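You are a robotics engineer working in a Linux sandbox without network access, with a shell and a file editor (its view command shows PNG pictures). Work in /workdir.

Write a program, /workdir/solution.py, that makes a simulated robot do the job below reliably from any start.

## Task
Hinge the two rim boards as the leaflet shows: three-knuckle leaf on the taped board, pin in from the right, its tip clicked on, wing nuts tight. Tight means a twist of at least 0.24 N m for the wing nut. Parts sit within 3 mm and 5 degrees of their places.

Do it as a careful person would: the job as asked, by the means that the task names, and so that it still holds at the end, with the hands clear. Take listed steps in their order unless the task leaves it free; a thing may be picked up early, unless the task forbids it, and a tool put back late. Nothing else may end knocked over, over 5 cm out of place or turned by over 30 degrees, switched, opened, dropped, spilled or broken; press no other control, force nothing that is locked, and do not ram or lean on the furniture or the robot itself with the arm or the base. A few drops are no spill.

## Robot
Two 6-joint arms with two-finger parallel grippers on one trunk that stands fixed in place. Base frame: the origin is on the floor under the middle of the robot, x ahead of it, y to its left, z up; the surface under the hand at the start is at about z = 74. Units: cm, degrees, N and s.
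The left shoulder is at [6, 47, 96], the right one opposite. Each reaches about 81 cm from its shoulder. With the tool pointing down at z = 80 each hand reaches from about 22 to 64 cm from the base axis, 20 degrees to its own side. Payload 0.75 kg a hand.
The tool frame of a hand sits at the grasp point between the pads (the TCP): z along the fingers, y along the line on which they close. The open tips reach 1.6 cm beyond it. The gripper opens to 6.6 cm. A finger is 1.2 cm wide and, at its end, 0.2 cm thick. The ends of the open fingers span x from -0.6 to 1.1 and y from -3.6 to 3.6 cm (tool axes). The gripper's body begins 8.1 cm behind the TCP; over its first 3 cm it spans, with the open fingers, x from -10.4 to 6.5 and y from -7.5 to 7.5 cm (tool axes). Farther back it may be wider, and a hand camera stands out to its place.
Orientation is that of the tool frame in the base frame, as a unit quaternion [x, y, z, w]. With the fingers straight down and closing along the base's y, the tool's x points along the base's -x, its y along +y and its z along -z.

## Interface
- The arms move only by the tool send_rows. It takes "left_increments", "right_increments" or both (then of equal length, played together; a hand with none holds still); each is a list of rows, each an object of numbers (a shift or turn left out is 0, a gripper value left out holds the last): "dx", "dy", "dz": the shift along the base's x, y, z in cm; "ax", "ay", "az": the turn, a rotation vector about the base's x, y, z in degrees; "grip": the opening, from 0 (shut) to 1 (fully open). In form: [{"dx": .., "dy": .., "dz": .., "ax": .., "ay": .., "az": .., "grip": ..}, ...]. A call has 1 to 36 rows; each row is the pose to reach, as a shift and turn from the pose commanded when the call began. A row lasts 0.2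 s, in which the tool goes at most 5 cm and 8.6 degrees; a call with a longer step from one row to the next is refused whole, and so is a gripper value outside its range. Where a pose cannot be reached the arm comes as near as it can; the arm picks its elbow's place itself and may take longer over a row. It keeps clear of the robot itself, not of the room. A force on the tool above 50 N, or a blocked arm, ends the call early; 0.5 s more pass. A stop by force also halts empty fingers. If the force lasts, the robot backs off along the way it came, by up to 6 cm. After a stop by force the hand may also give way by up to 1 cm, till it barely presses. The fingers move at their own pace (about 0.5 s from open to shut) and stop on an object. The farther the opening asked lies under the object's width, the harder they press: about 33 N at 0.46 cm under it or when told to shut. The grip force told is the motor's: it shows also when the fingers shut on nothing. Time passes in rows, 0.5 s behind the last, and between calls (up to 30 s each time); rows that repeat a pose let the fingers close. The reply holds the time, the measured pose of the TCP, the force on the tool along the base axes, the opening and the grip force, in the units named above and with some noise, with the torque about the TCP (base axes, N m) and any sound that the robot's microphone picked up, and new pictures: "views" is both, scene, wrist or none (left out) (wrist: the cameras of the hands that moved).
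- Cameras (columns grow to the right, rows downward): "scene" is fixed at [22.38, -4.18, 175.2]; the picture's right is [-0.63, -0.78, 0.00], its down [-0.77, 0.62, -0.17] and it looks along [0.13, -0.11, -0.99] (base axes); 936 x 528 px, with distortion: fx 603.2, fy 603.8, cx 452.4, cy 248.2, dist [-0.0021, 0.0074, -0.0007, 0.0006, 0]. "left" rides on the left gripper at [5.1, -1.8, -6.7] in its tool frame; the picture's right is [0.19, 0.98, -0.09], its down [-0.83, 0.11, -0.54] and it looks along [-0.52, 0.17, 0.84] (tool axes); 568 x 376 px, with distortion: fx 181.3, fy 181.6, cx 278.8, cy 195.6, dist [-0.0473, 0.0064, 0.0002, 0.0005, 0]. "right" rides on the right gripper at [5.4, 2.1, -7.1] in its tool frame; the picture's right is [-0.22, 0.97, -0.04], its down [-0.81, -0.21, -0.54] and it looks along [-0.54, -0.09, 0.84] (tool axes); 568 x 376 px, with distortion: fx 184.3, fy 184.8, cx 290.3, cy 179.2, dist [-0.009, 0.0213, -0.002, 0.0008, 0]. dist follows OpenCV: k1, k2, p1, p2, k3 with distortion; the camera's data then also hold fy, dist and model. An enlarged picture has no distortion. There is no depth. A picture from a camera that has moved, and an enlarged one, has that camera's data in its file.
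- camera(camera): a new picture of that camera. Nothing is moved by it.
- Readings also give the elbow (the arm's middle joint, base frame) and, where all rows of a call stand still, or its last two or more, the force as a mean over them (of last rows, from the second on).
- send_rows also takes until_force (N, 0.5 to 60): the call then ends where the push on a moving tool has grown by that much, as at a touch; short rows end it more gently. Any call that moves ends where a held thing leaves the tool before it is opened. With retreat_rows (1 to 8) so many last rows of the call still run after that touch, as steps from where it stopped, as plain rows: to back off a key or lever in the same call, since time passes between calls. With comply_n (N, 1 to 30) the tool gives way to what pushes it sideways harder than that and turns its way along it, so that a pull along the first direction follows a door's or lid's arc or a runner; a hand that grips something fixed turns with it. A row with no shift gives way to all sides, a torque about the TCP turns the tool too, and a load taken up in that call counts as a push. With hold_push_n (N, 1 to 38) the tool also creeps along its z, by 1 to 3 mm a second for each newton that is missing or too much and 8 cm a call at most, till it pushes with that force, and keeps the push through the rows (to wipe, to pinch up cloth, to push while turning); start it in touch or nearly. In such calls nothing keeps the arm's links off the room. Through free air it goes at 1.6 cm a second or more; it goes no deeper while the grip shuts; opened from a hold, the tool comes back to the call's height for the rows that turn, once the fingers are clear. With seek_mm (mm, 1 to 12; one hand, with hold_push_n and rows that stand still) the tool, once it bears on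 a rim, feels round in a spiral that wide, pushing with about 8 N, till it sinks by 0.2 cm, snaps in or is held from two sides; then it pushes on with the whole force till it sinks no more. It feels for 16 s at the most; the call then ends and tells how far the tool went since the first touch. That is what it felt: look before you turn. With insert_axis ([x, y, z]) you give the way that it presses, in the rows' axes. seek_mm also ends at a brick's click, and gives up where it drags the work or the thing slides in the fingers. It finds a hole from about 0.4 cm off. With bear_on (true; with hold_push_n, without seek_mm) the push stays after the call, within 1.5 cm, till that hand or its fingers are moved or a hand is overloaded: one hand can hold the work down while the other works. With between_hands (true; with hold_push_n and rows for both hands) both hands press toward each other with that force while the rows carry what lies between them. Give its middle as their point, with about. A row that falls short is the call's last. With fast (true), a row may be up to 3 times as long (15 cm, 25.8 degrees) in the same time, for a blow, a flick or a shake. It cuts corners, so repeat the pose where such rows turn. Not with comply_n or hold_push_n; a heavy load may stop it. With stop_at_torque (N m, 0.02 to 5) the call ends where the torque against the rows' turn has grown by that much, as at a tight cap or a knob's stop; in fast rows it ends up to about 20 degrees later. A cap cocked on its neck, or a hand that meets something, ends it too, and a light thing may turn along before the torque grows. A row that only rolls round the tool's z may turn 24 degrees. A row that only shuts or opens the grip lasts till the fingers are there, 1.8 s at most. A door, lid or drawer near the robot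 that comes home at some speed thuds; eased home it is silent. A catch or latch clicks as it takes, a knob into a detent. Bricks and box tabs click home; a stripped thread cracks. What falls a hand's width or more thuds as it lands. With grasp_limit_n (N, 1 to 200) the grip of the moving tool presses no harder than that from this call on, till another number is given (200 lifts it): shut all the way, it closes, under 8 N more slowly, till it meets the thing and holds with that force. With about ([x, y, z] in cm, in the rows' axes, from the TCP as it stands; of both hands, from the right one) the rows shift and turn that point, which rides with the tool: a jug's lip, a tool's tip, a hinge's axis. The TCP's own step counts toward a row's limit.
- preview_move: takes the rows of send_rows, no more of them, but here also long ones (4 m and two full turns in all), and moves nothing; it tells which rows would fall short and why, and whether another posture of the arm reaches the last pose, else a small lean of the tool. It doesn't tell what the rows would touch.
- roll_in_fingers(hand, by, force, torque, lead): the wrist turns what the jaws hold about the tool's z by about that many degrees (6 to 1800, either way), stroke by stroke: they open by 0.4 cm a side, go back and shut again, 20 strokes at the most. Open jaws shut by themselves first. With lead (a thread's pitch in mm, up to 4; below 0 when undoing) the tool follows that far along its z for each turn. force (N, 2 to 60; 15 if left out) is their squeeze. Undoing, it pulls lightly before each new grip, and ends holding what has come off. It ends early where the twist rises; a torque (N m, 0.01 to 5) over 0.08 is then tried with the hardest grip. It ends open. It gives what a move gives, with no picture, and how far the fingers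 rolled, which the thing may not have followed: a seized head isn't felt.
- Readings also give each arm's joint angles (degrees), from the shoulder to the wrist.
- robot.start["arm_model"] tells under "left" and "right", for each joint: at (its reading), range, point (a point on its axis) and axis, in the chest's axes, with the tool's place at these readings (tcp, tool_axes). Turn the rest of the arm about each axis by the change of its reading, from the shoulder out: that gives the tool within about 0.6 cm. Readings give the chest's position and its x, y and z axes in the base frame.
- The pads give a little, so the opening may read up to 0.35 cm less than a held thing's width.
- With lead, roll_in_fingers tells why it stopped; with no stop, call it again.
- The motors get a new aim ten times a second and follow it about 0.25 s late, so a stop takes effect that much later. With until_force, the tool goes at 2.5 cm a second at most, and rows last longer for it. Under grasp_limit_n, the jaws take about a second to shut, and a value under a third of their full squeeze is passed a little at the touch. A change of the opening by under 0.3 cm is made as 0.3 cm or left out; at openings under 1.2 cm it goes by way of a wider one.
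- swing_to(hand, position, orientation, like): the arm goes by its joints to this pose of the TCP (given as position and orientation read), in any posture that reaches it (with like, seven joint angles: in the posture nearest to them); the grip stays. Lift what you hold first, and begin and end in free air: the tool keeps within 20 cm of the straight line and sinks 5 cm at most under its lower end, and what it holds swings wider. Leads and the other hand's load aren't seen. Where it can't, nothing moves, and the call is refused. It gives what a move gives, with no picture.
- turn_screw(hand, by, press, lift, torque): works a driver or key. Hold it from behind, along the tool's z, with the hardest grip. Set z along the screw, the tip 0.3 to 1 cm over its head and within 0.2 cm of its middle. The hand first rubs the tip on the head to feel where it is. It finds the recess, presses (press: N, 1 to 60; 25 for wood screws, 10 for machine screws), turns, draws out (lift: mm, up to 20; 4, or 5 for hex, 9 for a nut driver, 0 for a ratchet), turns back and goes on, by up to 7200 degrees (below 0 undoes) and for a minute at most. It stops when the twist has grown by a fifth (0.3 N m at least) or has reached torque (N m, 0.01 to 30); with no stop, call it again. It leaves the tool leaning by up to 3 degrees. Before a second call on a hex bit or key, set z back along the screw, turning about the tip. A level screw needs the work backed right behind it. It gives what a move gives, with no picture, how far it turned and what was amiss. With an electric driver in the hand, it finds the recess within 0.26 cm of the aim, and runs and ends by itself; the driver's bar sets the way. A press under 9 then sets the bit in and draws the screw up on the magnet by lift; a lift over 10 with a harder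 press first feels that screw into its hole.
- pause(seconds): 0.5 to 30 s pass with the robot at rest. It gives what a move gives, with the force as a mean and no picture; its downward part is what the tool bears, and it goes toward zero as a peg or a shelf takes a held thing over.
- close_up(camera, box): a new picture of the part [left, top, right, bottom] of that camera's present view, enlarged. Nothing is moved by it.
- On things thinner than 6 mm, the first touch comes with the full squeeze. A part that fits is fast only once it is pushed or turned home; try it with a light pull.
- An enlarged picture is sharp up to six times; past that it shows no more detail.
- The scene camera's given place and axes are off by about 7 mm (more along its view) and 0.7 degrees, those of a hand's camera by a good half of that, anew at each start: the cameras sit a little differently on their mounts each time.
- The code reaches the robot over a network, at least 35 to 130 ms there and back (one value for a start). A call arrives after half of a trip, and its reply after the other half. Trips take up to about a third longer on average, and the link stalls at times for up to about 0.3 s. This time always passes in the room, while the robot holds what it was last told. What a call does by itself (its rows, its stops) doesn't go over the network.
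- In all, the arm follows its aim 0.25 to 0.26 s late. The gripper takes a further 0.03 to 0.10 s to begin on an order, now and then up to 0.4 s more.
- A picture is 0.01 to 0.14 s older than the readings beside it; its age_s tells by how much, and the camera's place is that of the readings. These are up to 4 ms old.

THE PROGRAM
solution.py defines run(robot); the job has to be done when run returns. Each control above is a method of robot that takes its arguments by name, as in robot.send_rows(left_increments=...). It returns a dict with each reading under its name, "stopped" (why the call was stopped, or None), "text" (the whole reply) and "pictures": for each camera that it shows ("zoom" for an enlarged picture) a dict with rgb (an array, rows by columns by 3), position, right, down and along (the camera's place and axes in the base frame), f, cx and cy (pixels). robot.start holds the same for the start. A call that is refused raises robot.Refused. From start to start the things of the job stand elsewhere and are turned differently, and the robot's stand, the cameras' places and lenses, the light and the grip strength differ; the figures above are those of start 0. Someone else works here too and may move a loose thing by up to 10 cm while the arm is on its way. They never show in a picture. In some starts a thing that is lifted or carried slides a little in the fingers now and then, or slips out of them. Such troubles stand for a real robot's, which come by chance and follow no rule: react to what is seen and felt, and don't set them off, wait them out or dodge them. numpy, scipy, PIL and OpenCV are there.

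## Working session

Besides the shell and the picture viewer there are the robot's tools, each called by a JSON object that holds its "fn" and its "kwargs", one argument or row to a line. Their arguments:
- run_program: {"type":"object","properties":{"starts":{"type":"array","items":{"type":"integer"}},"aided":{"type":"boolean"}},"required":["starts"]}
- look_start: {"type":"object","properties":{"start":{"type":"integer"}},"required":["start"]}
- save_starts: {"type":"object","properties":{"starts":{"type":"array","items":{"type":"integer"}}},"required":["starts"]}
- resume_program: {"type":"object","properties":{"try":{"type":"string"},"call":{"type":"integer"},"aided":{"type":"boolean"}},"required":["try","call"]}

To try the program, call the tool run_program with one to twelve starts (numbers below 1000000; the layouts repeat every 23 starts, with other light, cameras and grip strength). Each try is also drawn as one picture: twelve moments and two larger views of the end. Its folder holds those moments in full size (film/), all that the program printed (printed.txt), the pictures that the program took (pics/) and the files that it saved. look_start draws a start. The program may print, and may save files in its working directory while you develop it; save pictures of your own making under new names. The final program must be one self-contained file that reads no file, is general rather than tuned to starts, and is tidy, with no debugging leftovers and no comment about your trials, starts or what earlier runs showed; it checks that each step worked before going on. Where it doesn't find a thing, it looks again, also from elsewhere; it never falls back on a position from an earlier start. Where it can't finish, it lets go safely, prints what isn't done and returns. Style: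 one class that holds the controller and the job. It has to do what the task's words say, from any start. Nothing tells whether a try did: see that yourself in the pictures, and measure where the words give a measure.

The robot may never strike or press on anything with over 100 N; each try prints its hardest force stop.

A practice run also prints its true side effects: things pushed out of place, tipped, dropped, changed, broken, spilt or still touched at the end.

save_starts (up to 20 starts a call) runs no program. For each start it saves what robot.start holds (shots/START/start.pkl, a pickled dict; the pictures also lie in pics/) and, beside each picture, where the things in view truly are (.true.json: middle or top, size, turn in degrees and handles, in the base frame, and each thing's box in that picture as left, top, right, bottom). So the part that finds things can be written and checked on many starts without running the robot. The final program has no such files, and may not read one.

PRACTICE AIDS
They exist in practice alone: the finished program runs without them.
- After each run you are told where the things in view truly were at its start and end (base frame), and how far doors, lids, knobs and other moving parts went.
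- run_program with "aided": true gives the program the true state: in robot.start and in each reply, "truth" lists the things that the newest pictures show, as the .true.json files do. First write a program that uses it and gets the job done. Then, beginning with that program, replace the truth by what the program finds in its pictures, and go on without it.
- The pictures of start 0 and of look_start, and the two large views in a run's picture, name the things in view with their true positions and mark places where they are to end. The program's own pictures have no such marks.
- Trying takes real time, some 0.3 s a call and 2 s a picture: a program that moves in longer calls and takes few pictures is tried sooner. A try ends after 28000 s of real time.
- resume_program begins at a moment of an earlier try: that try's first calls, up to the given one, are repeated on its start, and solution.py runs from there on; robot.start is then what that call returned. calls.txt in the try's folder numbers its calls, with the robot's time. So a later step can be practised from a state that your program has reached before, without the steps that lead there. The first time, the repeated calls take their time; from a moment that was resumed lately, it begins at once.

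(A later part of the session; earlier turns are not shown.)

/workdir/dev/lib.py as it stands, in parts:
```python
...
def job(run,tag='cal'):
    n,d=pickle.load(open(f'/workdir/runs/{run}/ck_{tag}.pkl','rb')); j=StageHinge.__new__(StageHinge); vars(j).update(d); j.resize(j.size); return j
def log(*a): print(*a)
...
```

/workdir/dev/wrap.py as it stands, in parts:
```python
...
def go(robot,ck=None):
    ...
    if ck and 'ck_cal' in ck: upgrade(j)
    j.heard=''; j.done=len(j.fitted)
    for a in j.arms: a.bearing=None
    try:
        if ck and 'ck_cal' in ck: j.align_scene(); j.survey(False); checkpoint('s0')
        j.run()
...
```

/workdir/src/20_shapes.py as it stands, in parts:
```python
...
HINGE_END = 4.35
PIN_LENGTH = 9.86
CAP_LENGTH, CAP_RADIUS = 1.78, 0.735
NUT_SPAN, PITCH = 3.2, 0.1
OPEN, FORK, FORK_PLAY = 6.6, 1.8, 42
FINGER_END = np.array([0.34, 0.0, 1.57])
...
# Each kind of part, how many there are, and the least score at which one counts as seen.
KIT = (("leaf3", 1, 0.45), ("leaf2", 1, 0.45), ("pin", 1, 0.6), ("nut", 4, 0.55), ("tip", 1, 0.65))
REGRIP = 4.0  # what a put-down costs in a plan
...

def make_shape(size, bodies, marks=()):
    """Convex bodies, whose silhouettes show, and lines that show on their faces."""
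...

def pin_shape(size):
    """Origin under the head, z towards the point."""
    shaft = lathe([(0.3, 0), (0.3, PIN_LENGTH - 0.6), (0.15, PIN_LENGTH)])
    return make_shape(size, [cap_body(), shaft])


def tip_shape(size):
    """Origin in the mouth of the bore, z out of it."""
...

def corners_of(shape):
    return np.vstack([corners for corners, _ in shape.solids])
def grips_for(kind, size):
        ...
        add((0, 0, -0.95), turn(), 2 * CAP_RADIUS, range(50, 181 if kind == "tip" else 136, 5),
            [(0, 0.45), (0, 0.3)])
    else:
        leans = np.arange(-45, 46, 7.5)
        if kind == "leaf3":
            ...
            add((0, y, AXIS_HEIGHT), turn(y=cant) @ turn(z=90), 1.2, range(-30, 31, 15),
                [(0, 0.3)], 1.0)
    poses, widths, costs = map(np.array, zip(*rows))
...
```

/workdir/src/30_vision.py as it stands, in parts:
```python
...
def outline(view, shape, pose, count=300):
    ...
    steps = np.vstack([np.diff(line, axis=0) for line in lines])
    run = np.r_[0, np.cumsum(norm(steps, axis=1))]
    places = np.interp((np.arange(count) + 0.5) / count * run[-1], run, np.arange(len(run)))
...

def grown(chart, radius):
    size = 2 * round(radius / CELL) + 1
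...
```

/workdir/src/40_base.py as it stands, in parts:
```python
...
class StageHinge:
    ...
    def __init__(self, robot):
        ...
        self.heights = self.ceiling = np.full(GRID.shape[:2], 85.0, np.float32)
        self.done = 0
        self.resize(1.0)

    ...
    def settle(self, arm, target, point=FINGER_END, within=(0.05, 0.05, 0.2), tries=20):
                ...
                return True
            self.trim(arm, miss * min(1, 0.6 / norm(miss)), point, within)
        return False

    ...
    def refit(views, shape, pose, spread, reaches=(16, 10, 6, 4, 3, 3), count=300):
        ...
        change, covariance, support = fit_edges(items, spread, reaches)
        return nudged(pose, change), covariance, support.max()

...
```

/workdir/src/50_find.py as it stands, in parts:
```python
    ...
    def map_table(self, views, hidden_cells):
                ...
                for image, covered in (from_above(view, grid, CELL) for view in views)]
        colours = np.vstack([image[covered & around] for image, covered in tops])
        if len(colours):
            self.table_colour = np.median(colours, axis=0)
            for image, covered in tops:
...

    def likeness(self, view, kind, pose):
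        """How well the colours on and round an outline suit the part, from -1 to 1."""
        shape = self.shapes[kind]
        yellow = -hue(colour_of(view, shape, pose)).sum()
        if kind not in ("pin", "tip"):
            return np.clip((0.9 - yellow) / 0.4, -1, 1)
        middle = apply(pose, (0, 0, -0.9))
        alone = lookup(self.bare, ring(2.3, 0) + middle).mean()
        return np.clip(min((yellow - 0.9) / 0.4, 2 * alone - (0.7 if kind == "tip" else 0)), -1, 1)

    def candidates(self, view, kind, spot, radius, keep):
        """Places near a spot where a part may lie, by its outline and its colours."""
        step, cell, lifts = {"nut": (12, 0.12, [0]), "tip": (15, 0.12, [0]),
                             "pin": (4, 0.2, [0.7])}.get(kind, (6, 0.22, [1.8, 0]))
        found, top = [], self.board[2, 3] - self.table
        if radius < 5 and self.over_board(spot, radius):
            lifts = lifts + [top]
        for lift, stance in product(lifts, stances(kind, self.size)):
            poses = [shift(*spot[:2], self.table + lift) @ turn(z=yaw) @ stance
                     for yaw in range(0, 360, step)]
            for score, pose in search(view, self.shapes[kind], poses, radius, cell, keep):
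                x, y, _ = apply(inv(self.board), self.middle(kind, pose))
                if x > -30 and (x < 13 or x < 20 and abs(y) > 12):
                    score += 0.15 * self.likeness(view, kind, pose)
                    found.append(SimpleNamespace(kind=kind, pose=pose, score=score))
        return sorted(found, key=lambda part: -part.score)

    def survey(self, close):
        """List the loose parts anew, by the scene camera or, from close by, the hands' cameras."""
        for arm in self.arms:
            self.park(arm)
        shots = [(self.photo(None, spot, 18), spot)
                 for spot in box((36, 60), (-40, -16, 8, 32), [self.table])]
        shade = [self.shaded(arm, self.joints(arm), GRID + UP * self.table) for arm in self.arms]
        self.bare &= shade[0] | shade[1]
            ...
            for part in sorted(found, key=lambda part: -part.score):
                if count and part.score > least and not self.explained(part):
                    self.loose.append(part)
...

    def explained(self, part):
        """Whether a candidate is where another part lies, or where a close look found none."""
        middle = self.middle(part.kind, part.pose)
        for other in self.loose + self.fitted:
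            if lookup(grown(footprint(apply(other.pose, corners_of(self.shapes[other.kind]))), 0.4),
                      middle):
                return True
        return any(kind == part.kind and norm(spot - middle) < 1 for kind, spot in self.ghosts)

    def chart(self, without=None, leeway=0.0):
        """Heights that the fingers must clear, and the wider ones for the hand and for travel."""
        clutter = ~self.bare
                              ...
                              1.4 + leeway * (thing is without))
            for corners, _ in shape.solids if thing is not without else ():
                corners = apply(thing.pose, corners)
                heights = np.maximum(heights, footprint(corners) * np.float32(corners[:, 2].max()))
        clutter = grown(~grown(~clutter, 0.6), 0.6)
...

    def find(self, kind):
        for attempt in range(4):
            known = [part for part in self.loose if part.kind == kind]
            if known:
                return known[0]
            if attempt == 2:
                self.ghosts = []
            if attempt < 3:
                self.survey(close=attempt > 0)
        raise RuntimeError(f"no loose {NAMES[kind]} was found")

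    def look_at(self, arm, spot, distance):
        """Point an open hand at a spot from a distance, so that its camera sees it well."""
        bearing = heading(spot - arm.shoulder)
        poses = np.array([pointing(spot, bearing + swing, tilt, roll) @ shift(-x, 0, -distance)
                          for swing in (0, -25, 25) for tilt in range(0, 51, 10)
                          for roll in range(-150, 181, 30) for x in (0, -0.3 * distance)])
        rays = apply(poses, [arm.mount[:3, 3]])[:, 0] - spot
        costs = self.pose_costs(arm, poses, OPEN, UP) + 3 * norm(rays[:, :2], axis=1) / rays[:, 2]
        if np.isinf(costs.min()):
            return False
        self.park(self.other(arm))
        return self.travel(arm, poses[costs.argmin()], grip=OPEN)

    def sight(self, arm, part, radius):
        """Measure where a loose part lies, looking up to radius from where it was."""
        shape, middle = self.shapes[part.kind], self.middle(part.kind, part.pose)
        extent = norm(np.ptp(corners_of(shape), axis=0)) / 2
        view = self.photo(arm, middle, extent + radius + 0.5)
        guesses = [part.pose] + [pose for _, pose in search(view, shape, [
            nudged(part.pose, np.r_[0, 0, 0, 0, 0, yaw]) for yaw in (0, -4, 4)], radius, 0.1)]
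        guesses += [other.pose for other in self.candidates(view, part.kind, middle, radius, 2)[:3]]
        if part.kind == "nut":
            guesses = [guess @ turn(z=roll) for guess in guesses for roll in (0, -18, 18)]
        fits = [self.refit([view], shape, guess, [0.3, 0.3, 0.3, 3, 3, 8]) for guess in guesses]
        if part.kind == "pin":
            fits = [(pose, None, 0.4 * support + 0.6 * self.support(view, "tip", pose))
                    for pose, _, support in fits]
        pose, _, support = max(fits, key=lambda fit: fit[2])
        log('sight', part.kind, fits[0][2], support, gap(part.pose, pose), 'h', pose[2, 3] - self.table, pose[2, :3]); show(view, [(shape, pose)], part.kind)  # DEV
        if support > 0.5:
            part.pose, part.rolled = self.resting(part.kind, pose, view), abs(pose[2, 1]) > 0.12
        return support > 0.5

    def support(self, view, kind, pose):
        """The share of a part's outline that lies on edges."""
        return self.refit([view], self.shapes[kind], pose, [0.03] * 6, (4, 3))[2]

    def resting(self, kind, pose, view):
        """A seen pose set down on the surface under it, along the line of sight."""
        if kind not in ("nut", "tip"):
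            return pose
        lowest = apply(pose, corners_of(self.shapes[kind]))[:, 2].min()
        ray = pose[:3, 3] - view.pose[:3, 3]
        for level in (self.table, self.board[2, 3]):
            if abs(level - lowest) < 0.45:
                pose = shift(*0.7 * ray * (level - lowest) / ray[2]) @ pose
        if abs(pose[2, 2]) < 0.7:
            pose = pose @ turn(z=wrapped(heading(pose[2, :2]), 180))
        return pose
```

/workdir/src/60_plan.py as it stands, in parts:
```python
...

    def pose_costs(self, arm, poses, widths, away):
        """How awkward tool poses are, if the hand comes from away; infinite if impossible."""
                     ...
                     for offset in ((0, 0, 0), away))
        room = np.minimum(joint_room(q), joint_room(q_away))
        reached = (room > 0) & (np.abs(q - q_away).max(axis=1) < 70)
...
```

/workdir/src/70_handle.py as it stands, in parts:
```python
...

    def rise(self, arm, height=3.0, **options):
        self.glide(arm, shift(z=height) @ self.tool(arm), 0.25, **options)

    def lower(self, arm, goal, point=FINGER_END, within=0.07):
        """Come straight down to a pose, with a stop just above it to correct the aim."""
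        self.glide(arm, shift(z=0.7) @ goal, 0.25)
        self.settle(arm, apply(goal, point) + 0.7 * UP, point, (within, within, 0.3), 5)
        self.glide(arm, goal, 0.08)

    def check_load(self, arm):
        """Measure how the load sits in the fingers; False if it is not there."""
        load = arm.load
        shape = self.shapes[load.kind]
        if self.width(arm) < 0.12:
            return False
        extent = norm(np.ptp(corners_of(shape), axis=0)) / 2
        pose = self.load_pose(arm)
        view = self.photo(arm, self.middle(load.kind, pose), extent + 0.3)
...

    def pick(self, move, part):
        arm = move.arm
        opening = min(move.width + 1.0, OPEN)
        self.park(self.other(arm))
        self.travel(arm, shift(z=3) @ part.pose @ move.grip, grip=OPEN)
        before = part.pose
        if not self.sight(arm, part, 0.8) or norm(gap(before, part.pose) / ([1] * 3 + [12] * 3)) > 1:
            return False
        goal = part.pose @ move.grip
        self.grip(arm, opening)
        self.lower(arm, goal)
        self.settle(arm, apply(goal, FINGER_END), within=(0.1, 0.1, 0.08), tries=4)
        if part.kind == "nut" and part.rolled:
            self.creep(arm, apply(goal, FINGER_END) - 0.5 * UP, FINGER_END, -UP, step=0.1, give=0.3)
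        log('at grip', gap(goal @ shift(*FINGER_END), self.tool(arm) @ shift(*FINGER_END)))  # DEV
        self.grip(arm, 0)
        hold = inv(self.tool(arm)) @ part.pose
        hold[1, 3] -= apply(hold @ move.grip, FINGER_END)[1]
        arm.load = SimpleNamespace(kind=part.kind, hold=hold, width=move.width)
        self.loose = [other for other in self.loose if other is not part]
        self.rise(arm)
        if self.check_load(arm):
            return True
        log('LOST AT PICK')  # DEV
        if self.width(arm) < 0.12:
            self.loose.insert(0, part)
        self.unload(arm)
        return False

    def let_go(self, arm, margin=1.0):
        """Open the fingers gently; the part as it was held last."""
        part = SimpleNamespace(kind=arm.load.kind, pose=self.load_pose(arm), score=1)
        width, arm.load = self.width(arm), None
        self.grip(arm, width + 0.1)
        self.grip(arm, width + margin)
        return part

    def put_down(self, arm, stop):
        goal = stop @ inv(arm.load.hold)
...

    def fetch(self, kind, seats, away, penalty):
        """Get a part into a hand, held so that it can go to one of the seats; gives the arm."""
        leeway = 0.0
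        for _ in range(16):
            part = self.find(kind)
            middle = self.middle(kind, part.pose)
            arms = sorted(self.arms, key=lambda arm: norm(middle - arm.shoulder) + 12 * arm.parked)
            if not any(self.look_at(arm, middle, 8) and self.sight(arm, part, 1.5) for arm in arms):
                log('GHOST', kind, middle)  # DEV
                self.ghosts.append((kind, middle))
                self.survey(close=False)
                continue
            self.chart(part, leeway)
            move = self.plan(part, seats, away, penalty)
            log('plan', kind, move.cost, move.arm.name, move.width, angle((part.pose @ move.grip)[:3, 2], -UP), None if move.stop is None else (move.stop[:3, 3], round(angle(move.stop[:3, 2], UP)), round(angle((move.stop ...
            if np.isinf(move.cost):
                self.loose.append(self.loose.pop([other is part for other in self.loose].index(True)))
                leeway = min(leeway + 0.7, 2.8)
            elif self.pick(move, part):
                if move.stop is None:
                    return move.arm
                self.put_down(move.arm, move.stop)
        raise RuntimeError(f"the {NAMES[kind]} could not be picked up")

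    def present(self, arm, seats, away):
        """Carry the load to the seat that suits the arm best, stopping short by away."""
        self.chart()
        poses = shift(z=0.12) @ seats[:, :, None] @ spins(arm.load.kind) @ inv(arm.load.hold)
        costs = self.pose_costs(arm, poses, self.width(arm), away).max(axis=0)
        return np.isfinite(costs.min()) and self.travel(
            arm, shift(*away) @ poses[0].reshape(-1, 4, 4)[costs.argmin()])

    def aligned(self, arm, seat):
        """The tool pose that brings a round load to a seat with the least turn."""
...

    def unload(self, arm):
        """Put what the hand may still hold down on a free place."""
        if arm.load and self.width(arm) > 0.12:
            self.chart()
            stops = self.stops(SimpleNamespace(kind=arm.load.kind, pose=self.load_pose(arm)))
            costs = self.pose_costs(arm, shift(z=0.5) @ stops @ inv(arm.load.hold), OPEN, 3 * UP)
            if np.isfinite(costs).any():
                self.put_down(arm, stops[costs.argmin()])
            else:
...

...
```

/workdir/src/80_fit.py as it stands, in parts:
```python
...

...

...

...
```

View /workdir/dev/a.jpg

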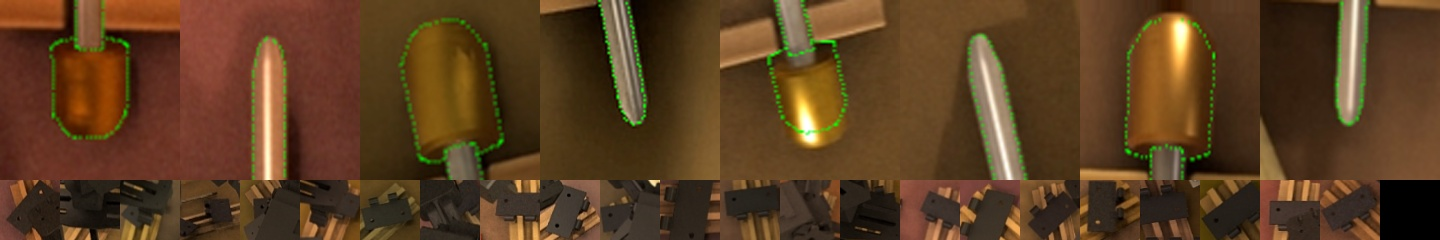

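```bash
cd /workdir && cat > /tmp/e.py <<'E'
import sys; sys.path.insert(0,'/workdir/dev')
from ed import *
# shapes
sub('20_shapes.py','PIN_LENGTH = 9.86','PIN_LENGTH = 10.0')
sub('20_shapes.py','OPEN, FORK, FORK_PLAY = 6.6, 1.8, 42','''OPEN = 6.6
FORK_WIDE, FORK_SNUG, FORK_PLAY = 1.9, 1.3, 32  # openings round a nut's hub, and the free turn''')
redef('20_shapes.py','make_shape','''
def make_shape(size, bodies, marks=(), point=np.inf):
    """Convex bodies, whose silhouettes show, and lines that show on their faces.

    The outline beyond the height point is short but telling, and gets more weight.
    """
    return SimpleNamespace(solids=[solid(size * body) for body in bodies], point=size * point,
                           marks=[size * np.array(mark, float) for mark in marks])
''','')
redef('20_shapes.py','pin_shape','''
def pin_shape(size):
    """Origin under the head, z towards the point."""
    shaft = lathe([(0.285, 0), (0.285, PIN_LENGTH - 0.52), (0.215, PIN_LENGTH - 0.15),
                   (0.11, PIN_LENGTH)])
    return make_shape(size, [cap_body(), shaft], point=PIN_LENGTH - 0.6)
''','')
sub('20_shapes.py','''def corners_of(''','''def spun_like(kind, pose, other):
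    """Of the poses in which a part looks the same, the one nearest to another pose."""
    m = pose[:3, :3].T @ other[:3, :3]
    period = {"pin": 0.1, "tip": 0.1, "nut": 180}.get(kind, 360)
    return pose @ turn(z=period * round(heading((m[0, 0] + m[1, 1], m[1, 0] - m[0, 1])) / period))


def corners_of(''')
sub('20_shapes.py','[(0, 0.45), (0, 0.3)])','[(0, 0.45), (0, 0.3)])\n        if kind == "tip":\n            add((0, 0, -0.95), turn(), 2 * CAP_RADIUS, range(135, 161, 5), [(0, 0.1)], 1.0)')
sub('20_shapes.py','[(0, 0.3)], 1.0)','[(0, 0.5)], 12.0)')
sub('30_vision.py','''    run = np.r_[0, np.cumsum(norm(steps, axis=1))]''','''    weights = 1 + 4 * (starts[:, 2] + steps[:, 2] / 2 > shape.point)
    run = np.r_[0, np.cumsum(weights * norm(steps, axis=1))]''')
sub('30_vision.py','''def grown(''','''def roof(pose, corners, planes):
    """The height of a convex body's upper side over each cell, zero beside it."""
    planes, under = planes @ inv(pose), footprint(apply(pose, corners))
    planes = planes[planes[:, 2] > 0.3]
    heights = np.zeros(under.shape, np.float32)
    heights[under] = (-(GRID[under] @ planes[:, :3].T + planes[:, 3]) / planes[:, 2]).min(axis=1)
    return heights


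def grown(''')
# motion
sub('40_base.py','''        self.done = 0
''','''        self.random = np.random.default_rng(0)
        self.done = 0
''')
sub('40_base.py','''            self.trim(arm, miss * min(1, 0.6 / norm(miss)), point, within)
        return False''','''            log('  creep settle', miss)  # DEV
            if not self.trim(arm, miss * min(1, 0.6 / norm(miss)), point, within):
                break
        return False''')
sub('40_base.py','self.rows = None','',0) if 0 else None
# finding
redef('50_find.py','likeness','''
    def likeness(self, view, kind, pose):
        """How well the colour within an outline suits the part, from -1 to 1."""
        colour = colour_of(view, self.shapes[kind], pose)
        brassy = (-hue(colour).sum() - 0.9) / 0.4
        dark = (110 - colour.mean()) / 30
        return np.clip({"pin": brassy, "tip": brassy, "nut": -brassy}.get(kind, min(dark, -brassy)), -1, 1)
''')
redef('50_find.py','candidates','''
    def candidates(self, view, kind, spot, radius, keep):
        """Places near a spot where a part may lie, by its outline and its colours."""
        step, cell, lifts = {"nut": (12, 0.12, [0]), "tip": (15, 0.12, [0]),
                             "pin": (4, 0.2, [0.7])}.get(kind, (6, 0.22, [1.8, 0]))
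        found, back = [], inv(self.board)
        levels = [self.table + lift for lift in lifts]
        if (self.loose or self.fitted) and self.over_board(spot, radius / 2):
            levels.append(self.board[2, 3] + 0.1)
        for level, stance in product(levels, stances(kind, self.size)):
            poses = [shift(*spot[:2], level) @ turn(z=yaw) @ stance for yaw in range(0, 360, step)]
            for score, pose in search(view, self.shapes[kind], poses, radius, cell, keep):
                middle, aloft = self.middle(kind, pose), level > self.board[2, 3]
                (x, y, _), = seen = apply(back, [middle])
                covered = hidden(seen, (back @ view.pose)[:3, 3], self.shapes["board"].solids[:1], 0)[0]
                if covered or aloft != self.over_board(middle, 0) or not -30 < x < 13 + 7 * (abs(y) > 12):
                    continue
                merit = self.likeness(view, kind, pose)
                if kind in ("pin", "tip"):
                    alone = lookup(self.bare, ring(2.3, 0) + apply(pose, (0, 0, -0.9))).mean()
                    merit = min(merit, 2 * alone - 0.7 * (kind == "tip"))
                found.append(SimpleNamespace(kind=kind, pose=pose, score=score + 0.15 * merit))
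        return sorted(found, key=lambda part: -part.score)
''')
redef('50_find.py','survey','''
    def survey(self):
        """Map the table anew with all three cameras, and look for the parts that are missing."""
        for arm in self.arms:
            self.park(arm)
        shots = [(self.photo(None, spot, 18), spot)
                 for spot in box((36, 60), (-40, -16, 8, 32), [self.table])]
        shade = [self.shaded(arm, self.joints(arm), GRID + UP * self.table) for arm in self.arms]
        self.bare[:] = False
        self.map_table([view for view, _ in shots], shade[0] | shade[1])
        for arm in self.arms:
            views = []
            for x, y in ((3, 24), (-15, 19), (-17, 2), (0, 8)):
                spot = apply(self.board, (x, arm.side * y, 0))[:2] + self.random.uniform(-2, 2, 2)
                spot = np.r_[spot, self.table]
                if self.look_at(arm, spot, 17):
                    views.append(self.photo(arm, spot, 16))
                    shots.append((views[-1], spot))
            self.map_table(views, np.False_)
            self.park(arm)
        missing = {kind: count - sum(part.kind == kind for part in self.loose + self.fitted)
                   for kind, (count, _) in KIT.items()}
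        found = {kind: [part for view, spot in shots for part in self.candidates(view, kind, spot, 13, 10)]
                 for kind in KIT if missing[kind] > 0}
        for kind, parts in found.items():
            for part in sorted(parts, key=lambda part: -part.score):
                if missing[kind] and part.score > KIT[kind][1] and not self.explained(part):
                    self.loose.append(part)
                    missing[kind] -= 1
        log('SURVEY', [(p.kind, round(float(p.score), 2), *self.middle(p.kind, p.pose)[:2].round().tolist()) for p in self.loose])  # DEV
        self.chart()
''')
sub('20_shapes.py','''KIT = (("leaf3", 1, 0.45), ("leaf2", 1, 0.45), ("pin", 1, 0.6), ("nut", 4, 0.55), ("tip", 1, 0.65))''','''KIT = {"leaf3": (1, 0.4), "leaf2": (1, 0.4), "pin": (1, 0.55), "nut": (4, 0.45), "tip": (1, 0.55)}''')
sub('50_find.py','''        colours = np.vstack([image[covered & around] for image, covered in tops])
        if len(colours):
            self.table_colour = np.median(colours, axis=0)''','''        colours = [image[covered & around] for image, covered in tops]
        if sum(map(len, colours)):
            self.table_colour = np.median(np.vstack(colours), axis=0)''')
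redef('50_find.py','explained','''
    def explained(self, part):
        """Whether a candidate is where another part lies, or where a close look found none."""
        middle, small = self.middle(part.kind, part.pose), part.kind in ("nut", "tip")
        for other in self.loose + self.fitted[2 * small:]:
            if lookup(grown(footprint(apply(other.pose, corners_of(self.shapes[other.kind]))), 0.4),
                      middle):
                return True
        return any(kind == part.kind and norm((spot - middle)[:2]) < (1 if small else 3)
                   for kind, spot in self.ghosts)
''')
sub('50_find.py','''            for corners, _ in shape.solids if thing is not without else ():
                corners = apply(thing.pose, corners)
                heights = np.maximum(heights, footprint(corners) * np.float32(corners[:, 2].max()))''','''            for body in shape.solids if thing is not without else ():
                heights = np.maximum(heights, roof(thing.pose, *body))''')
redef('50_find.py','find','''
    def find(self, kind):
        for attempt in range(4):
            known = [part for part in self.loose if part.kind == kind]
            if known:
                return known[0]
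            if attempt == 1:
                self.ghosts = []
            if attempt < 3:
                self.survey()
        raise RuntimeError(f"no loose {NAMES[kind]} was found")

    def forget(self, part):
        self.loose = [other for other in self.loose if other is not part]

    def viewpoints(self, arm, spot, distances):
        """Poses in which a hand's camera sees a spot, their costs, and the rays to the camera."""
        bearing = heading(spot - arm.shoulder)
        poses = np.array([pointing(spot, bearing + swing, tilt, roll) @ shift(-x * distance, 0, -distance)
                          for swing, tilt, roll, x, distance in product(
                              (0, -25, 25), range(0, 61, 10), range(-150, 181, 30), (0, 0.3), distances)])
        rays = apply(poses, [arm.mount[:3, 3]])[:, 0] - spot
        return poses, self.pose_costs(arm, poses, OPEN, UP), rays
''')
redef('50_find.py','look_at','''
    def look_at(self, arm, spot, distance):
        """Point an open hand at a spot, so that its camera sees it from above."""
        poses, costs, rays = self.viewpoints(arm, spot, [distance])
        costs += 3 * norm(rays[:, :2], axis=1) / np.abs(rays[:, 2]) + self.random.uniform(0, 0.5, len(costs))
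        if np.isinf(costs.min()):
            return False
        self.park(self.other(arm))
        return self.travel(arm, poses[costs.argmin()], grip=OPEN)
''')
redef('50_find.py','sight','''
    def sight(self, arm, part, radius):
        """Measure where a loose part lies, looking up to radius from where it was."""
        extent = norm(np.ptp(corners_of(self.shapes[part.kind]), axis=0)) / 2
        view = self.photo(arm, self.middle(part.kind, part.pose), extent + radius + 0.5)
        support, pose = self.recognise(view, part, radius)
        log('sight', part.kind, support, gap(part.pose, pose), 'h', pose[2, 3] - self.table, pose[2, :3], self.likeness(view, part.kind, pose)); show(view, [(self.shapes[part.kind], pose)], part.kind)  # DEV
        if support > 0.52:
            part.pose, part.rolled = self.resting(part.kind, pose, view), abs(pose[2, 1]) > 0.12
        return support > 0.52

    def recognise(self, view, part, radius):
        """The best fit of a part near its last pose, level or else leaning: support and pose."""
        kind, shape = part.kind, self.shapes[part.kind]

        def rated(guess, *settings):
            pose, _, support = self.refit([view], shape, guess, *settings)
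            if kind == "pin":
                support = min(support, self.refit([view], self.shapes["tip"], pose, [0.05] * 6, (4, 3))[2])
            return support, spun_like(kind, pose, part.pose)

        guesses = [part.pose] + [pose for _, pose in search(view, shape, [
            nudged(part.pose, np.r_[0, 0, 0, 0, 0, yaw]) for yaw in (0, -4, 4)], radius, 0.1)]
        guesses += [other.pose for other
                    in self.candidates(view, kind, self.middle(kind, part.pose), radius, 2)[:3]]
        variants = {"nut": (turn(z=-18), turn(z=18)), "pin": (shift(z=-0.3), shift(z=0.3))}.get(kind, ())
        fits = [rated(guess @ variant, [0.3, 0.3, 0.3, 3, 3, 8])
                for guess in guesses for variant in (turn(), *variants)]
        centre = shift(*self.middle(kind, turn()))
        for attempt in range(48):
            fits.sort(key=lambda fit: -fit[0])
            if fits[0][0] > 0.7:
                break
            lean = self.random.normal(0, [0.15, 0.15, 0.3, 14, 14, 5])
            guess = nudged(fits[attempt % 2][1] @ centre, lean) @ inv(centre)
            fit = rated(guess, [0.5, 0.5, 0.5, 10, 10, 10], (24, 16, 10, 6, 4, 3, 3))
            if -0.5 < apply(fit[1], corners_of(shape))[:, 2].min() - self.table < 5.5:
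                fits.append(fit)
        return max(fits, key=lambda fit: fit[0])
''')
sub('50_find.py','''    def support(self, view, kind, pose):
        """The share of a part's outline that lies on edges."""
        return self.refit([view], self.shapes[kind], pose, [0.03] * 6, (4, 3))[2]

''','')
redef('55_locate.py','locate_cap','''
    def cap_seat(self, part):
        return self.axis_end(self.fitted[0].pose, 1 if part.kind == "tip" else -1)

    def standoff(self, part):
        """How far the pin's head or its tip stands out from the knuckles."""
        return -(inv(self.cap_seat(part)) @ part.pose)[2, 3]

    def locate_cap(self, arm, part):
        """Find the pin's head or its tip on the hinge's axis; False if it is not seen."""
        end, last = self.cap_seat(part), self.standoff(part)
        guesses = [end @ shift(z=-out) for out in np.arange(max(0, last - 1.6), abs(last) + 2.1, 0.2)]
        pose, support = self.locate(
            arm, SimpleNamespace(kind="tip", pose=part.pose), [(apply(end, (0, 0, -1.3 - last)), 3)],
            (0.15, 0.2, 0.08, 2, 2, 3), guesses)
        if support > 0.5:
            part.pose = pose
        return support > 0.5

    def check_pin(self, arm, end):
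        """Measure the held pin with both cameras: its own hand sees little of its far point."""
        helper, pose = self.other(arm), self.load_pose(arm)
        spot = apply(pose, (0, 0, PIN_LENGTH * self.size - 1.5))
        poses, costs, rays = self.viewpoints(helper, spot, (13, 18, 25))
        centres, radii = arm_balls(arm.shoulder, self.joints(arm))
        hand = apply(poses, np.vstack(hand_points(OPEN)))
        costs[(norm(hand[:, :, None] - centres, axis=3) - radii).min(axis=(1, 2)) < 4] = np.inf
        lengths = norm(rays, axis=1)
        costs += (6 * rays[:, 2] + 3 * np.abs(rays @ end[:3, 2])) / lengths + lengths / 12
        if np.isfinite(costs.min()) and self.travel(helper, poses[costs.argmin()], grip=OPEN):
            offset = (end - self.sight_hinge(helper, -1))[:3, 3]
            views = [self.photo(arm, self.middle("pin", pose), 6.5), self.photo(helper, spot, 3.5)]
            views[1].pose = shift(*offset) @ views[1].pose
            fits = [self.refit(views, self.shapes["pin"], nudged(pose, np.r_[0, 0, 0, dip * self.tool(arm)[:3, 1]]),
                               [0.05] * 3 + [2] * 3) for dip in np.arange(-9, 9.1, 1.5)]
            seen, _, support = max(fits, key=lambda fit: fit[2])
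            log('pin check', support, offset, rays[costs.argmin()], gap(pose, seen)); [show(v, [(self.shapes['pin'], seen)], 'pin') for v in views]  # DEV
            if support > 0.5:
                arm.load.hold = inv(self.tool(arm)) @ seen
        self.park(helper)
''')
sub('40_base.py','covariance, support.max()','covariance, support.mean()')
# planning
redef('60_plan.py','plan','''
    def plan(self, part, seats, away, penalty, doubt):
        """The first move of the cheapest way to a seat, directly or by putting the part down.

        doubt is how much chance may add to a grip's cost, so that one that failed gives way.
        """
        kind, grips = part.kind, grips_for(part.kind, self.size)
        (here,), (spin,) = self.grip_costs(kind, part.pose[None], 3 * UP, 0.7)
        here += self.random.uniform(0, doubt, here.shape)
        final = self.grip_costs(kind, seats, away, 0.4)[0].min(axis=0)
        final += [[penalty(arm, grip) for grip in grips.poses] for arm in self.arms]
        total, drops = (here + final)[None], [None]
        if total.min() > REGRIP:
            stops = self.stops(part)
            retake = self.grip_costs(kind, stops, 3 * UP, 1.4)[0]
            rocks = (0, -10, 10, -20, 20, -28, 28) if kind in ("nut", "tip") else (0,)
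            drops = np.array([stops @ turn(y=rock) for rock in rocks])
            lowest = apply(drops, corners_of(self.shapes[kind]))[..., 2].min(axis=-1)
            drops[..., 2, 3] += lowest[0] - lowest
            leave = np.array([self.grip_costs(kind, places, 3 * UP, 1.4)[0] + REGRIP + (rock / 20) ** 2
                              for places, rock in zip(drops, rocks)])
            rest = final
            for _ in range(3):
                onward = leave + (retake + rest).min(axis=(1, 2))[:, None, None]
                rest = np.minimum(final, onward.min(axis=(0, 1), initial=np.inf))
            total = np.concatenate([total, here + onward.reshape(-1, *here.shape)])
            drops = [None, *drops.reshape(-1, 4, 4)]
        stop, hand, grip = np.unravel_index(total.argmin(), total.shape)
        move = SimpleNamespace(cost=total.min(), arm=self.arms[hand], width=grips.widths[grip],
                               grip=spins(kind)[spin[hand, grip]] @ grips.poses[grip], stop=None)
        if stop:
            places = drops[stop] @ spins(kind)
            opening = min(move.width + 1.4, OPEN)
            move.stop = places[self.pose_costs(move.arm, places @ move.grip, opening, 3 * UP).argmin()]
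        return move
''')
# handling
redef('70_handle.py','lower','''
    def lower(self, arm, goal, point=FINGER_END, within=0.07):
        """Come straight down to a pose, with a stop just above it to correct the aim."""
        if not self.glide(arm, shift(z=0.7) @ goal, 0.25):
            return False
        self.settle(arm, apply(goal, point) + 0.7 * UP, point, (within, within, 0.3), 5)
        return self.glide(arm, goal, 0.08)

    def ease_down(self, arm, goal, point, depth):
        """Keep a point of the load well centred while it comes to a pose and up to depth below."""
        self.glide(arm, shift(z=0.6) @ goal, 0.1)
        for height, tries in ((0.4, 10), (0.17, 8), (-0.05, 3), (-depth, 3)):
            self.settle(arm, apply(goal, point) + height * UP, point, (0.045, 0.045, 0.1), tries)
''')
redef('70_handle.py','pick','''
    def pick(self, move, part):
        """Take a part and lift it; False if it has moved, or is not held as planned."""
        arm, before = move.arm, part.pose
        self.park(self.other(arm))
        if not self.travel(arm, shift(z=3) @ part.pose @ move.grip, grip=OPEN):
            return False
        if not self.sight(arm, part, 0.8) and not hasattr(part, "looked_again"):
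            part.looked_again = True
            return False
        if norm(gap(before, part.pose) / ([1] * 3 + [15] * 3)) > 1:
            return False
        goal = part.pose @ move.grip
        self.grip(arm, min(move.width + 1.0, OPEN))
        if not self.lower(arm, goal):
            self.rise(arm)
            return False
        self.settle(arm, apply(goal, FINGER_END), within=(0.1, 0.1, 0.08), tries=4)
        if part.kind == "nut" and part.rolled:
            self.settle(arm, apply(goal, FINGER_END) - 0.3 * UP, within=(0.1, 0.1, 0.08), tries=3)
        log('at grip', gap(goal @ shift(*FINGER_END), self.tool(arm) @ shift(*FINGER_END)))  # DEV
        self.grip(arm, 0)
        hold = inv(self.tool(arm)) @ part.pose
        hold[1, 3] -= apply(hold @ move.grip, FINGER_END)[1]
        arm.load = SimpleNamespace(kind=part.kind, hold=hold, width=move.width - 0.1)
        if self.holding(arm):
            self.rise(arm)
            if self.check_load(arm):
                self.forget(part)
                return True
            if self.width(arm) > 0.12:
                self.glide(arm, shift(z=0.3) @ goal, 0.1)
        log('LOST AT PICK', self.width(arm), move.width)  # DEV
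        self.let_go(arm, min(move.width + 1.0, OPEN) - self.width(arm))
        self.rise(arm)
        return False
''')
sub('70_handle.py','''    def rise(''','''    def holding(self, arm):
        return abs(self.width(arm) - arm.load.width) < 0.35

    def rise(''')
sub('70_handle.py','''        if self.width(arm) < 0.12:
            return False
        extent''','''        if not self.holding(arm):
            return False
        extent''')
redef('70_handle.py','put_down','''
    def put_down(self, arm, stop, goal):
        """Set the load on a stop with the tool at a goal; failing that, on whatever is under it."""
        if stop is not None and self.travel(arm, shift(z=3) @ goal):
            corners = corners_of(self.shapes[arm.load.kind])
            low, level = (apply(pose, corners)[:, 2].min() for pose in (goal @ arm.load.hold, stop))
            self.lower(arm, shift(z=max(level - low, 0) - 0.1) @ goal, within=0.3)
            log('at drop', gap(stop, self.load_pose(arm)))  # DEV
        elif self.width(arm) > 0.12:
            self.creep(arm, self.tool(arm)[:3, 3] - 15 * UP, np.zeros(3), -UP, 15, 0.25, 0.8)
        self.loose.insert(0, self.let_go(arm, 1.3))
        self.rise(arm)
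        self.chart()
''')
redef('70_handle.py','fetch','''
    def fetch(self, kind, seats, away, penalty):
        """Get a part into a hand, held so that it can go to one of the seats; gives the arm."""
        setbacks = 0
        for _ in range(20):
            part = self.find(kind)
            middle = self.middle(kind, part.pose)
            arms = sorted(self.arms, key=lambda arm: norm(middle - arm.shoulder) + 12 * arm.parked)
            if not any(self.look_at(arm, middle, 8) and self.sight(arm, part, 1.5) for arm in arms):
                log('GHOST', kind, middle)  # DEV
                self.ghosts.append((kind, middle))
                self.forget(part)
                self.survey()
                continue
            for leeway in (0, 1, 2.5):
                self.chart(part, leeway)
                move = self.plan(part, seats, away, penalty, setbacks)
                if np.isfinite(move.cost):
                    break
            log('plan', kind, move.cost, move.arm.name, move.width, angle((part.pose @ move.grip)[:3, 2], -UP), None if move.stop is None else (move.stop[:3, 3], round(angle(move.stop[:3, 2], UP)), round(angle((move.stop @ move.grip)[:3, 2], -UP))))  # DEV
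            if np.isinf(move.cost):
                self.forget(part)
                self.loose.append(part)
                self.survey()
            elif not self.pick(move, part):
                setbacks += 1
            elif move.stop is None:
                return move.arm
            else:
                self.put_down(move.arm, move.stop, move.stop @ move.grip)
        raise RuntimeError(f"the {NAMES[kind]} could not be picked up")
''')
redef('70_handle.py','present','''
    def present(self, arm, seats, away):
        """Carry the load to the seat that suits the arm best, stopping short by away."""
        self.chart()
        poses = shift(z=0.15) @ seats[:, None] @ spins(arm.load.kind) @ inv(arm.load.hold)
        costs = self.pose_costs(arm, poses, self.width(arm), away, 2.5)
        return np.isfinite(costs.min()) and self.travel(
            arm, shift(*away) @ poses.reshape(-1, 4, 4)[costs.argmin()])
''')
sub('60_plan.py','def pose_costs(self, arm, poses, widths, away):','def pose_costs(self, arm, poses, widths, away, stretch=0.0):')
sub('60_plan.py','joint_room(q_away))','joint_room(q_away)) + stretch')
redef('70_handle.py','unload','''
    def unload(self, arm):
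        """Put what the hand may still hold down on a free place."""
        if arm.load and self.width(arm) > 0.12:
            self.chart()
            stops = self.stops(SimpleNamespace(kind=arm.load.kind, pose=self.load_pose(arm)))
            stops = (stops[:, None] @ spins(arm.load.kind)).reshape(-1, 4, 4)
            goals = shift(z=0.2) @ stops @ inv(arm.load.hold)
            costs = self.pose_costs(arm, goals, self.width(arm) + 1.3, 3 * UP)
            if np.isfinite(costs).any():
                self.put_down(arm, stops[costs.argmin()], goals[costs.argmin()])
            else:
                self.put_down(arm, None, None)
        arm.load = None
''')
redef('70_handle.py','deliver','''
    def deliver(self, kind, seats, away, offer, penalty):
        """Fetch a part and offer it to one of its seats until it goes on; gives the arm."""
        seats = np.array(seats)
        for _ in range(6):
            arm = self.fetch(kind, seats, away, penalty)
            for _ in range(4):
                if not (self.present(arm, seats, away) and self.check_load(arm)):
                    break
                if offer(arm):
                    return arm
                log('OFFER FAILED', kind)  # DEV
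            log('UNLOAD', kind, self.width(arm))  # DEV
            self.unload(arm)
            if self.width(arm) < 0.12:
                self.survey()
        raise RuntimeError(f"the {NAMES[kind]} does not go on")
''')
# fitting
sub('80_fit.py','''        self.glide(arm, shift(z=2.2) @ goal, 0.1)
        self.creep(arm, apply(goal, point) + rest * UP, point, -UP, top - 0.3 - rest)
''','''        self.ease_down(arm, shift(z=top) @ goal, point, 0.3)
        self.creep(arm, apply(goal, point) + rest * UP, point, -UP, top)
''')
sub('80_fit.py','[[shift(z=rest + 0.1) @ seat]]','[shift(z=rest + 0.1) @ seat]')
sub('80_fit.py','''"tip", [[shift(z=-0.3) @ seat]]''','''"tip", [shift(z=-0.25) @ seat]''')
sub('80_fit.py','3 if arm is self.right else 30','6 if arm is self.right else 30')
redef('80_fit.py','offer_pin','''
    def offer_pin(self, arm):
        """Feed the held pin into the knuckles; it is drawn back if it does not get half way."""
        length = PIN_LENGTH * self.size
        end = self.sight_hinge(arm, -1)
        mouth, way = end[:3, 3], end[:3, 2]
        self.check_pin(arm, end)
        goal, point = self.aligned(arm, end), apply(arm.load.hold, (0, 0, length))
        for lead in (2.4, 0.9):
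            self.glide(arm, shift(*-(length + lead) * way) @ goal, 0.1)
        if self.creep(arm, mouth + way, point, way, give=0.8) < 0.4:
            for aside in ((0, 0), (0, 0.1), (0, -0.1), (0.12, 0), (-0.12, 0)):
                short = self.creep(arm, apply(end, (*aside, length)), point, way, 4, 0.35, 1.3)
                log('pin short', short)  # DEV
                if short < 5 or not self.holding(arm):
                    return True
                self.creep(arm, mouth + (length - short - 0.6) * way, point, -way, 1, 0.3, 2)
            self.creep(arm, mouth, point, -way, 1, 0.4, 2.5)
        self.glide(arm, shift(*-(length + 2.4) * way) @ goal, 0.1)
        return False
''')
redef('80_fit.py','fit_pin','''
    def fit_pin(self):
        """Put the pin in from the right, and push its head home with the fingers if need be."""
        seat = self.axis_end(self.board, -1)
        away = UP - (PIN_LENGTH * self.size + 2.4) * seat[:3, 2]
        arm = self.deliver("pin", [shift(z=-0.3) @ seat], away, self.offer_pin, lambda arm, grip:
                           6 * (arm is self.left) + 2 * (grip[2, 0] > 0) + 2 * abs(grip[2, 2] - 0.4))
        pin = self.let_go(arm, 0.6)
        self.rise(arm)
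        self.grip(arm, OPEN)
        for _ in range(4):
            if not self.locate_cap(arm, pin):
                break
            log('standoff', self.standoff(pin))  # DEV
            if self.standoff(pin) < 0.4:
                self.fitted.append(pin)
                return True
            arm = self.right
            self.park(self.left)
            self.bear_on(arm, pin, 1.3)
            self.withdraw(arm)
        self.loose.insert(0, pin)
        return False
''')
sub('80_fit.py','def bear_on(self, arm, part):','def bear_on(self, arm, part, give=0.55):')
sub('80_fit.py','end = self.axis_end(self.fitted[0].pose, arm.side) @','end = self.cap_seat(part) @')
sub('80_fit.py','''        self.creep(arm, apply(end, (x, y, 0.15)), arm.bearing, end[:3, 2])
''','''        short = self.creep(arm, apply(end, (x, y, 0.15)), arm.bearing, end[:3, 2], give=give)
        part.pose = self.cap_seat(part) @ shift(z=min(0, 0.15 - short))
''')
sub('80_fit.py','''            if "snap" in self.heard or norm(drift, axis=1).max() > 0.6:
                break
            more = 2 * ways - 5 * drift
''','''            left, right = (-way @ self.state[hand + "_force"] for hand, way in zip(HANDS, ways))
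            if "snap" in self.heard or norm(drift, axis=1).max() > 0.6 or max(left, right) > 42:
                break
            more = 2 * ways * [[1], [right < left + 5]] - 8 * drift
''')
sub('80_fit.py','''        for _ in range(3):
            if snapped or''','''        for _ in range(6):
            if snapped or''')
sub('80_fit.py','HINGE_END * self.size + 0.2\n','HINGE_END * self.size + 0.15\n')
redef('80_fit.py','offer_nut','''
    def offer_nut(self, arm, stud):
        """Set the held nut on a stud and start its thread; True if it then bears a pull.

        The hand turns about the line from its wrist to the nut, so the arm's big joints rest.
        """
        top = self.locate_board(arm, (apply(self.board, stud), 2.5)) @ shift(*stud)
        point, goal = arm.load.hold[:3, 3], self.aligned(arm, top)
        line = (point + HAND * UP) / norm(point + HAND * UP)
        sweep = min(400 / np.clip(angle(goal[:3, 2], -UP), 10, 25),
                    2 * (175 - abs(self.solve(arm, goal)[5])))

        def swivel(degrees):
            return shift(*point) @ turn(*degrees * line) @ shift(*-point)

        self.ease_down(arm, goal @ swivel(-sweep / 2), point, 0.3)
        log('nut on', (self.load_pose(arm) - top)[:3, 3], self.state[arm.name + '_force'])  # DEV
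        self.take_aim(arm)
        start = forward(arm.shoulder, arm.aim)
        self.play([(arm, [inverse(arm.shoulder, start @ swivel(by)) for by in np.linspace(0, sweep, 12)])])
        rest = apply(self.tool(arm), point)
        self.settle(arm, rest + 0.3 * UP, point, (0.1, 0.1, 0.05), 3)
        log('nut pull', sweep, rest - top[:3, 3], apply(self.tool(arm), point)[2] - rest[2], self.state[arm.name + '_force'])  # DEV
        if self.holding(arm) and apply(self.tool(arm), point)[2] < rest[2] + 0.13:
            self.follow(arm, [self.joints(arm)])
            return True
        self.rise(arm, 1.5)
        return False
''')
redef('80_fit.py','drive_nut','''
    def drive_nut(self, nut):
        """Run a started nut down by half turns, with the fingers astride it; True when tight."""
        arm, pose = self.fork_for(nut)
        seated, bias = self.board[2, 3] + PLATE * self.size, np.zeros(3)
        wide, snug = FORK_WIDE * self.size, FORK_SNUG * self.size

        def move(*lifts):
            spots = [nut.pose[:3, 3] + lift * UP for lift in lifts]
            route = np.array([self.solve(arm, shift(*spot + bias) @ pose) for spot in spots])
            route[:, 5] = self.joints(arm)[5]
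            self.follow(arm, route, 0.15, grip=wide)
            return spots[-1] + (pose - self.tool(arm))[:3, 3]

        self.park(self.other(arm))
        self.travel(arm, shift(*nut.pose[:3, 3] + 2.4 * UP) @ pose, grip=OPEN)
        smooth, total = False, 0
        for stroke in range(30):
            if (not smooth or stroke % 4 == 1) and self.locate_nut(arm, nut) is None:
                self.grip(arm, OPEN)
                if self.locate_nut(arm, nut) is None:
                    return False
            wings = self.joints(arm)[5] + heading(nut.pose[:3, 1] @ self.tool(arm)[:3, :3])
            start = wrapped(wings + 75, 180) - 75
            self.roll(arm, start, grip=wide)
            miss = move(1.4, 1, 0.6, 0.3, 0)
            smooth, tight = miss[2] > -0.45, False
            if smooth:
                bias = (bias + 0.6 * miss).clip(-0.3, 0.3)
                free = (nut.pose[2, 3] - seated - 0.17) / PITCH * 360 > 158 - start - FORK_PLAY
                smooth = self.roll(arm, 158, 15 if free else 3, stop_at_torque=0.25, grip=snug)
                tight, smooth = not smooth and self.twist(arm), smooth and free
                turned = max(0, self.joints(arm)[5] - start - FORK_PLAY)
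                total += turned; log('stroke', stroke, smooth, round(start), round(total), miss, nut.pose[2, 3] - seated, -self.tool(arm)[:3, 2] @ self.state[arm.name + "_torque"])  # DEV
                nut.pose = nut.pose @ turn(z=-turned)
                nut.pose[2, 3] = max(seated, nut.pose[2, 3] - PITCH * turned / 360)
                self.roll(arm, start + turned, grip=wide)
            move(0.7, 1.4, 2)
            if tight:
                height = self.locate_nut(arm, nut)
                log('tight at', height)  # DEV
                if height is not None and height < PLATE * self.size + 0.3:
                    return True
        raise RuntimeError("a wing nut does not run down its stud")
''')
sub('80_fit.py','''        seats = [[self.board @ shift(*stud) @ turn(z=yaw - turned) for yaw in range(0, 360, 15)]
                 for turned in (0, 50)]
        arm = self.deliver("nut", seats, 2 * UP, lambda arm: self.offer_nut(arm, stud))''','''        seats = [self.board @ shift(*stud) @ turn(z=yaw) for yaw in range(0, 360, 15)]
        arm = self.deliver("nut", seats, 2 * UP, lambda arm: self.offer_nut(arm, stud),
                           lambda arm, grip: np.interp(angle(grip[:3, 2], -UP), (20, 41), (0, 4), right=np.inf))''')
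sub('80_fit.py','self.survey(close=False)','self.survey()')
sub('90_job.py','self.survey(close=False)','self.survey()')
s=open('/workdir/dev/wrap.py').read().replace("j.survey(False)","j.survey()").replace("j.heard='';","j.heard=''; j.random=getattr(j,'random',np.random.default_rng(0));"); open('/workdir/dev/wrap.py','w').write(s)
s=open('/workdir/dev/lib.py').read().replace("j.resize(j.size); return j","j.resize(j.size); j.random=np.random.default_rng(0); return j"); open('/workdir/dev/lib.py','w').write(s)
E
python3 /tmp/e.py; sed -i 's/SURVEY (True|False) .\*\/SURVEY \\1/SURVEY .*\/SURVEY/' s.sh; grep -n "close=" src/*; cd dev; python3 t12.py | cut -c1-150; cat > t14.py <<'E'
from lib import *
j=job('034_start12','s1'); v=load('/workdir/runs/034_start12/v/0222.pkl')
c=j.candidates(v,'leaf2',np.array([55.6,-16.9,75]),2,1)[0]; t=time.time(); s,P=j.recognise(v,c,1.5); print(s,P[2],time.time()-t)
E
python3 t14.py; cd ..; ./go.sh 034_start1 s4
```

```text
034_start11 [52.49 -1.09 77.74] -4.437351301818616 [array([ 6.  , 46.99, 96.  ]), array([  6.  , -47.01,  96.  ])] [55.09 21.07 73.82] -156.0000000000
 here [10 11 12 13 14 15 16 17 18 19 20 21 28 29 30 31 33 36 38 39 40 41 68 69 70 71 77 78 79] 
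 final [22 23]
 here [] 
 final [20 21 22 23 74 75]
15 [[30.0, -20.0], [40.0, -20.0], [40.0, 20.0], [50.0, 20.0], [60.0, 20.0]]
034_start12 [54.94 -5.25 78.57] -8.991272829464625 [array([ 6.  , 47.01, 95.98]), array([  6.  , -46.99,  95.98])] [64.38 16.15 76.61] -5.999999999999
 here [  2   3   4   5   6   7  50  51  52  53  54  60  61  82  83  84  85  88  90  91  92  93  94 100 101] 
 final []
 here [] 
 final [18 19 20 21 22 23 34 35 72 73 74 75 84]
108 [[40.0, -0.0], [40.0, 10.0], [40.0, 20.0], [50.0, -20.0], [50.0, 20.0], [60.0, -20.0], [60.0, 10.0], [60.0, 20.0], [70.0, 10.0], [70.0, 20.0]]
0.6897955750187384 [-0.47  0.01  0.88 77.19] 1.103130578994751
#397 CHECKPOINT s4 t 618.9 real 629
```

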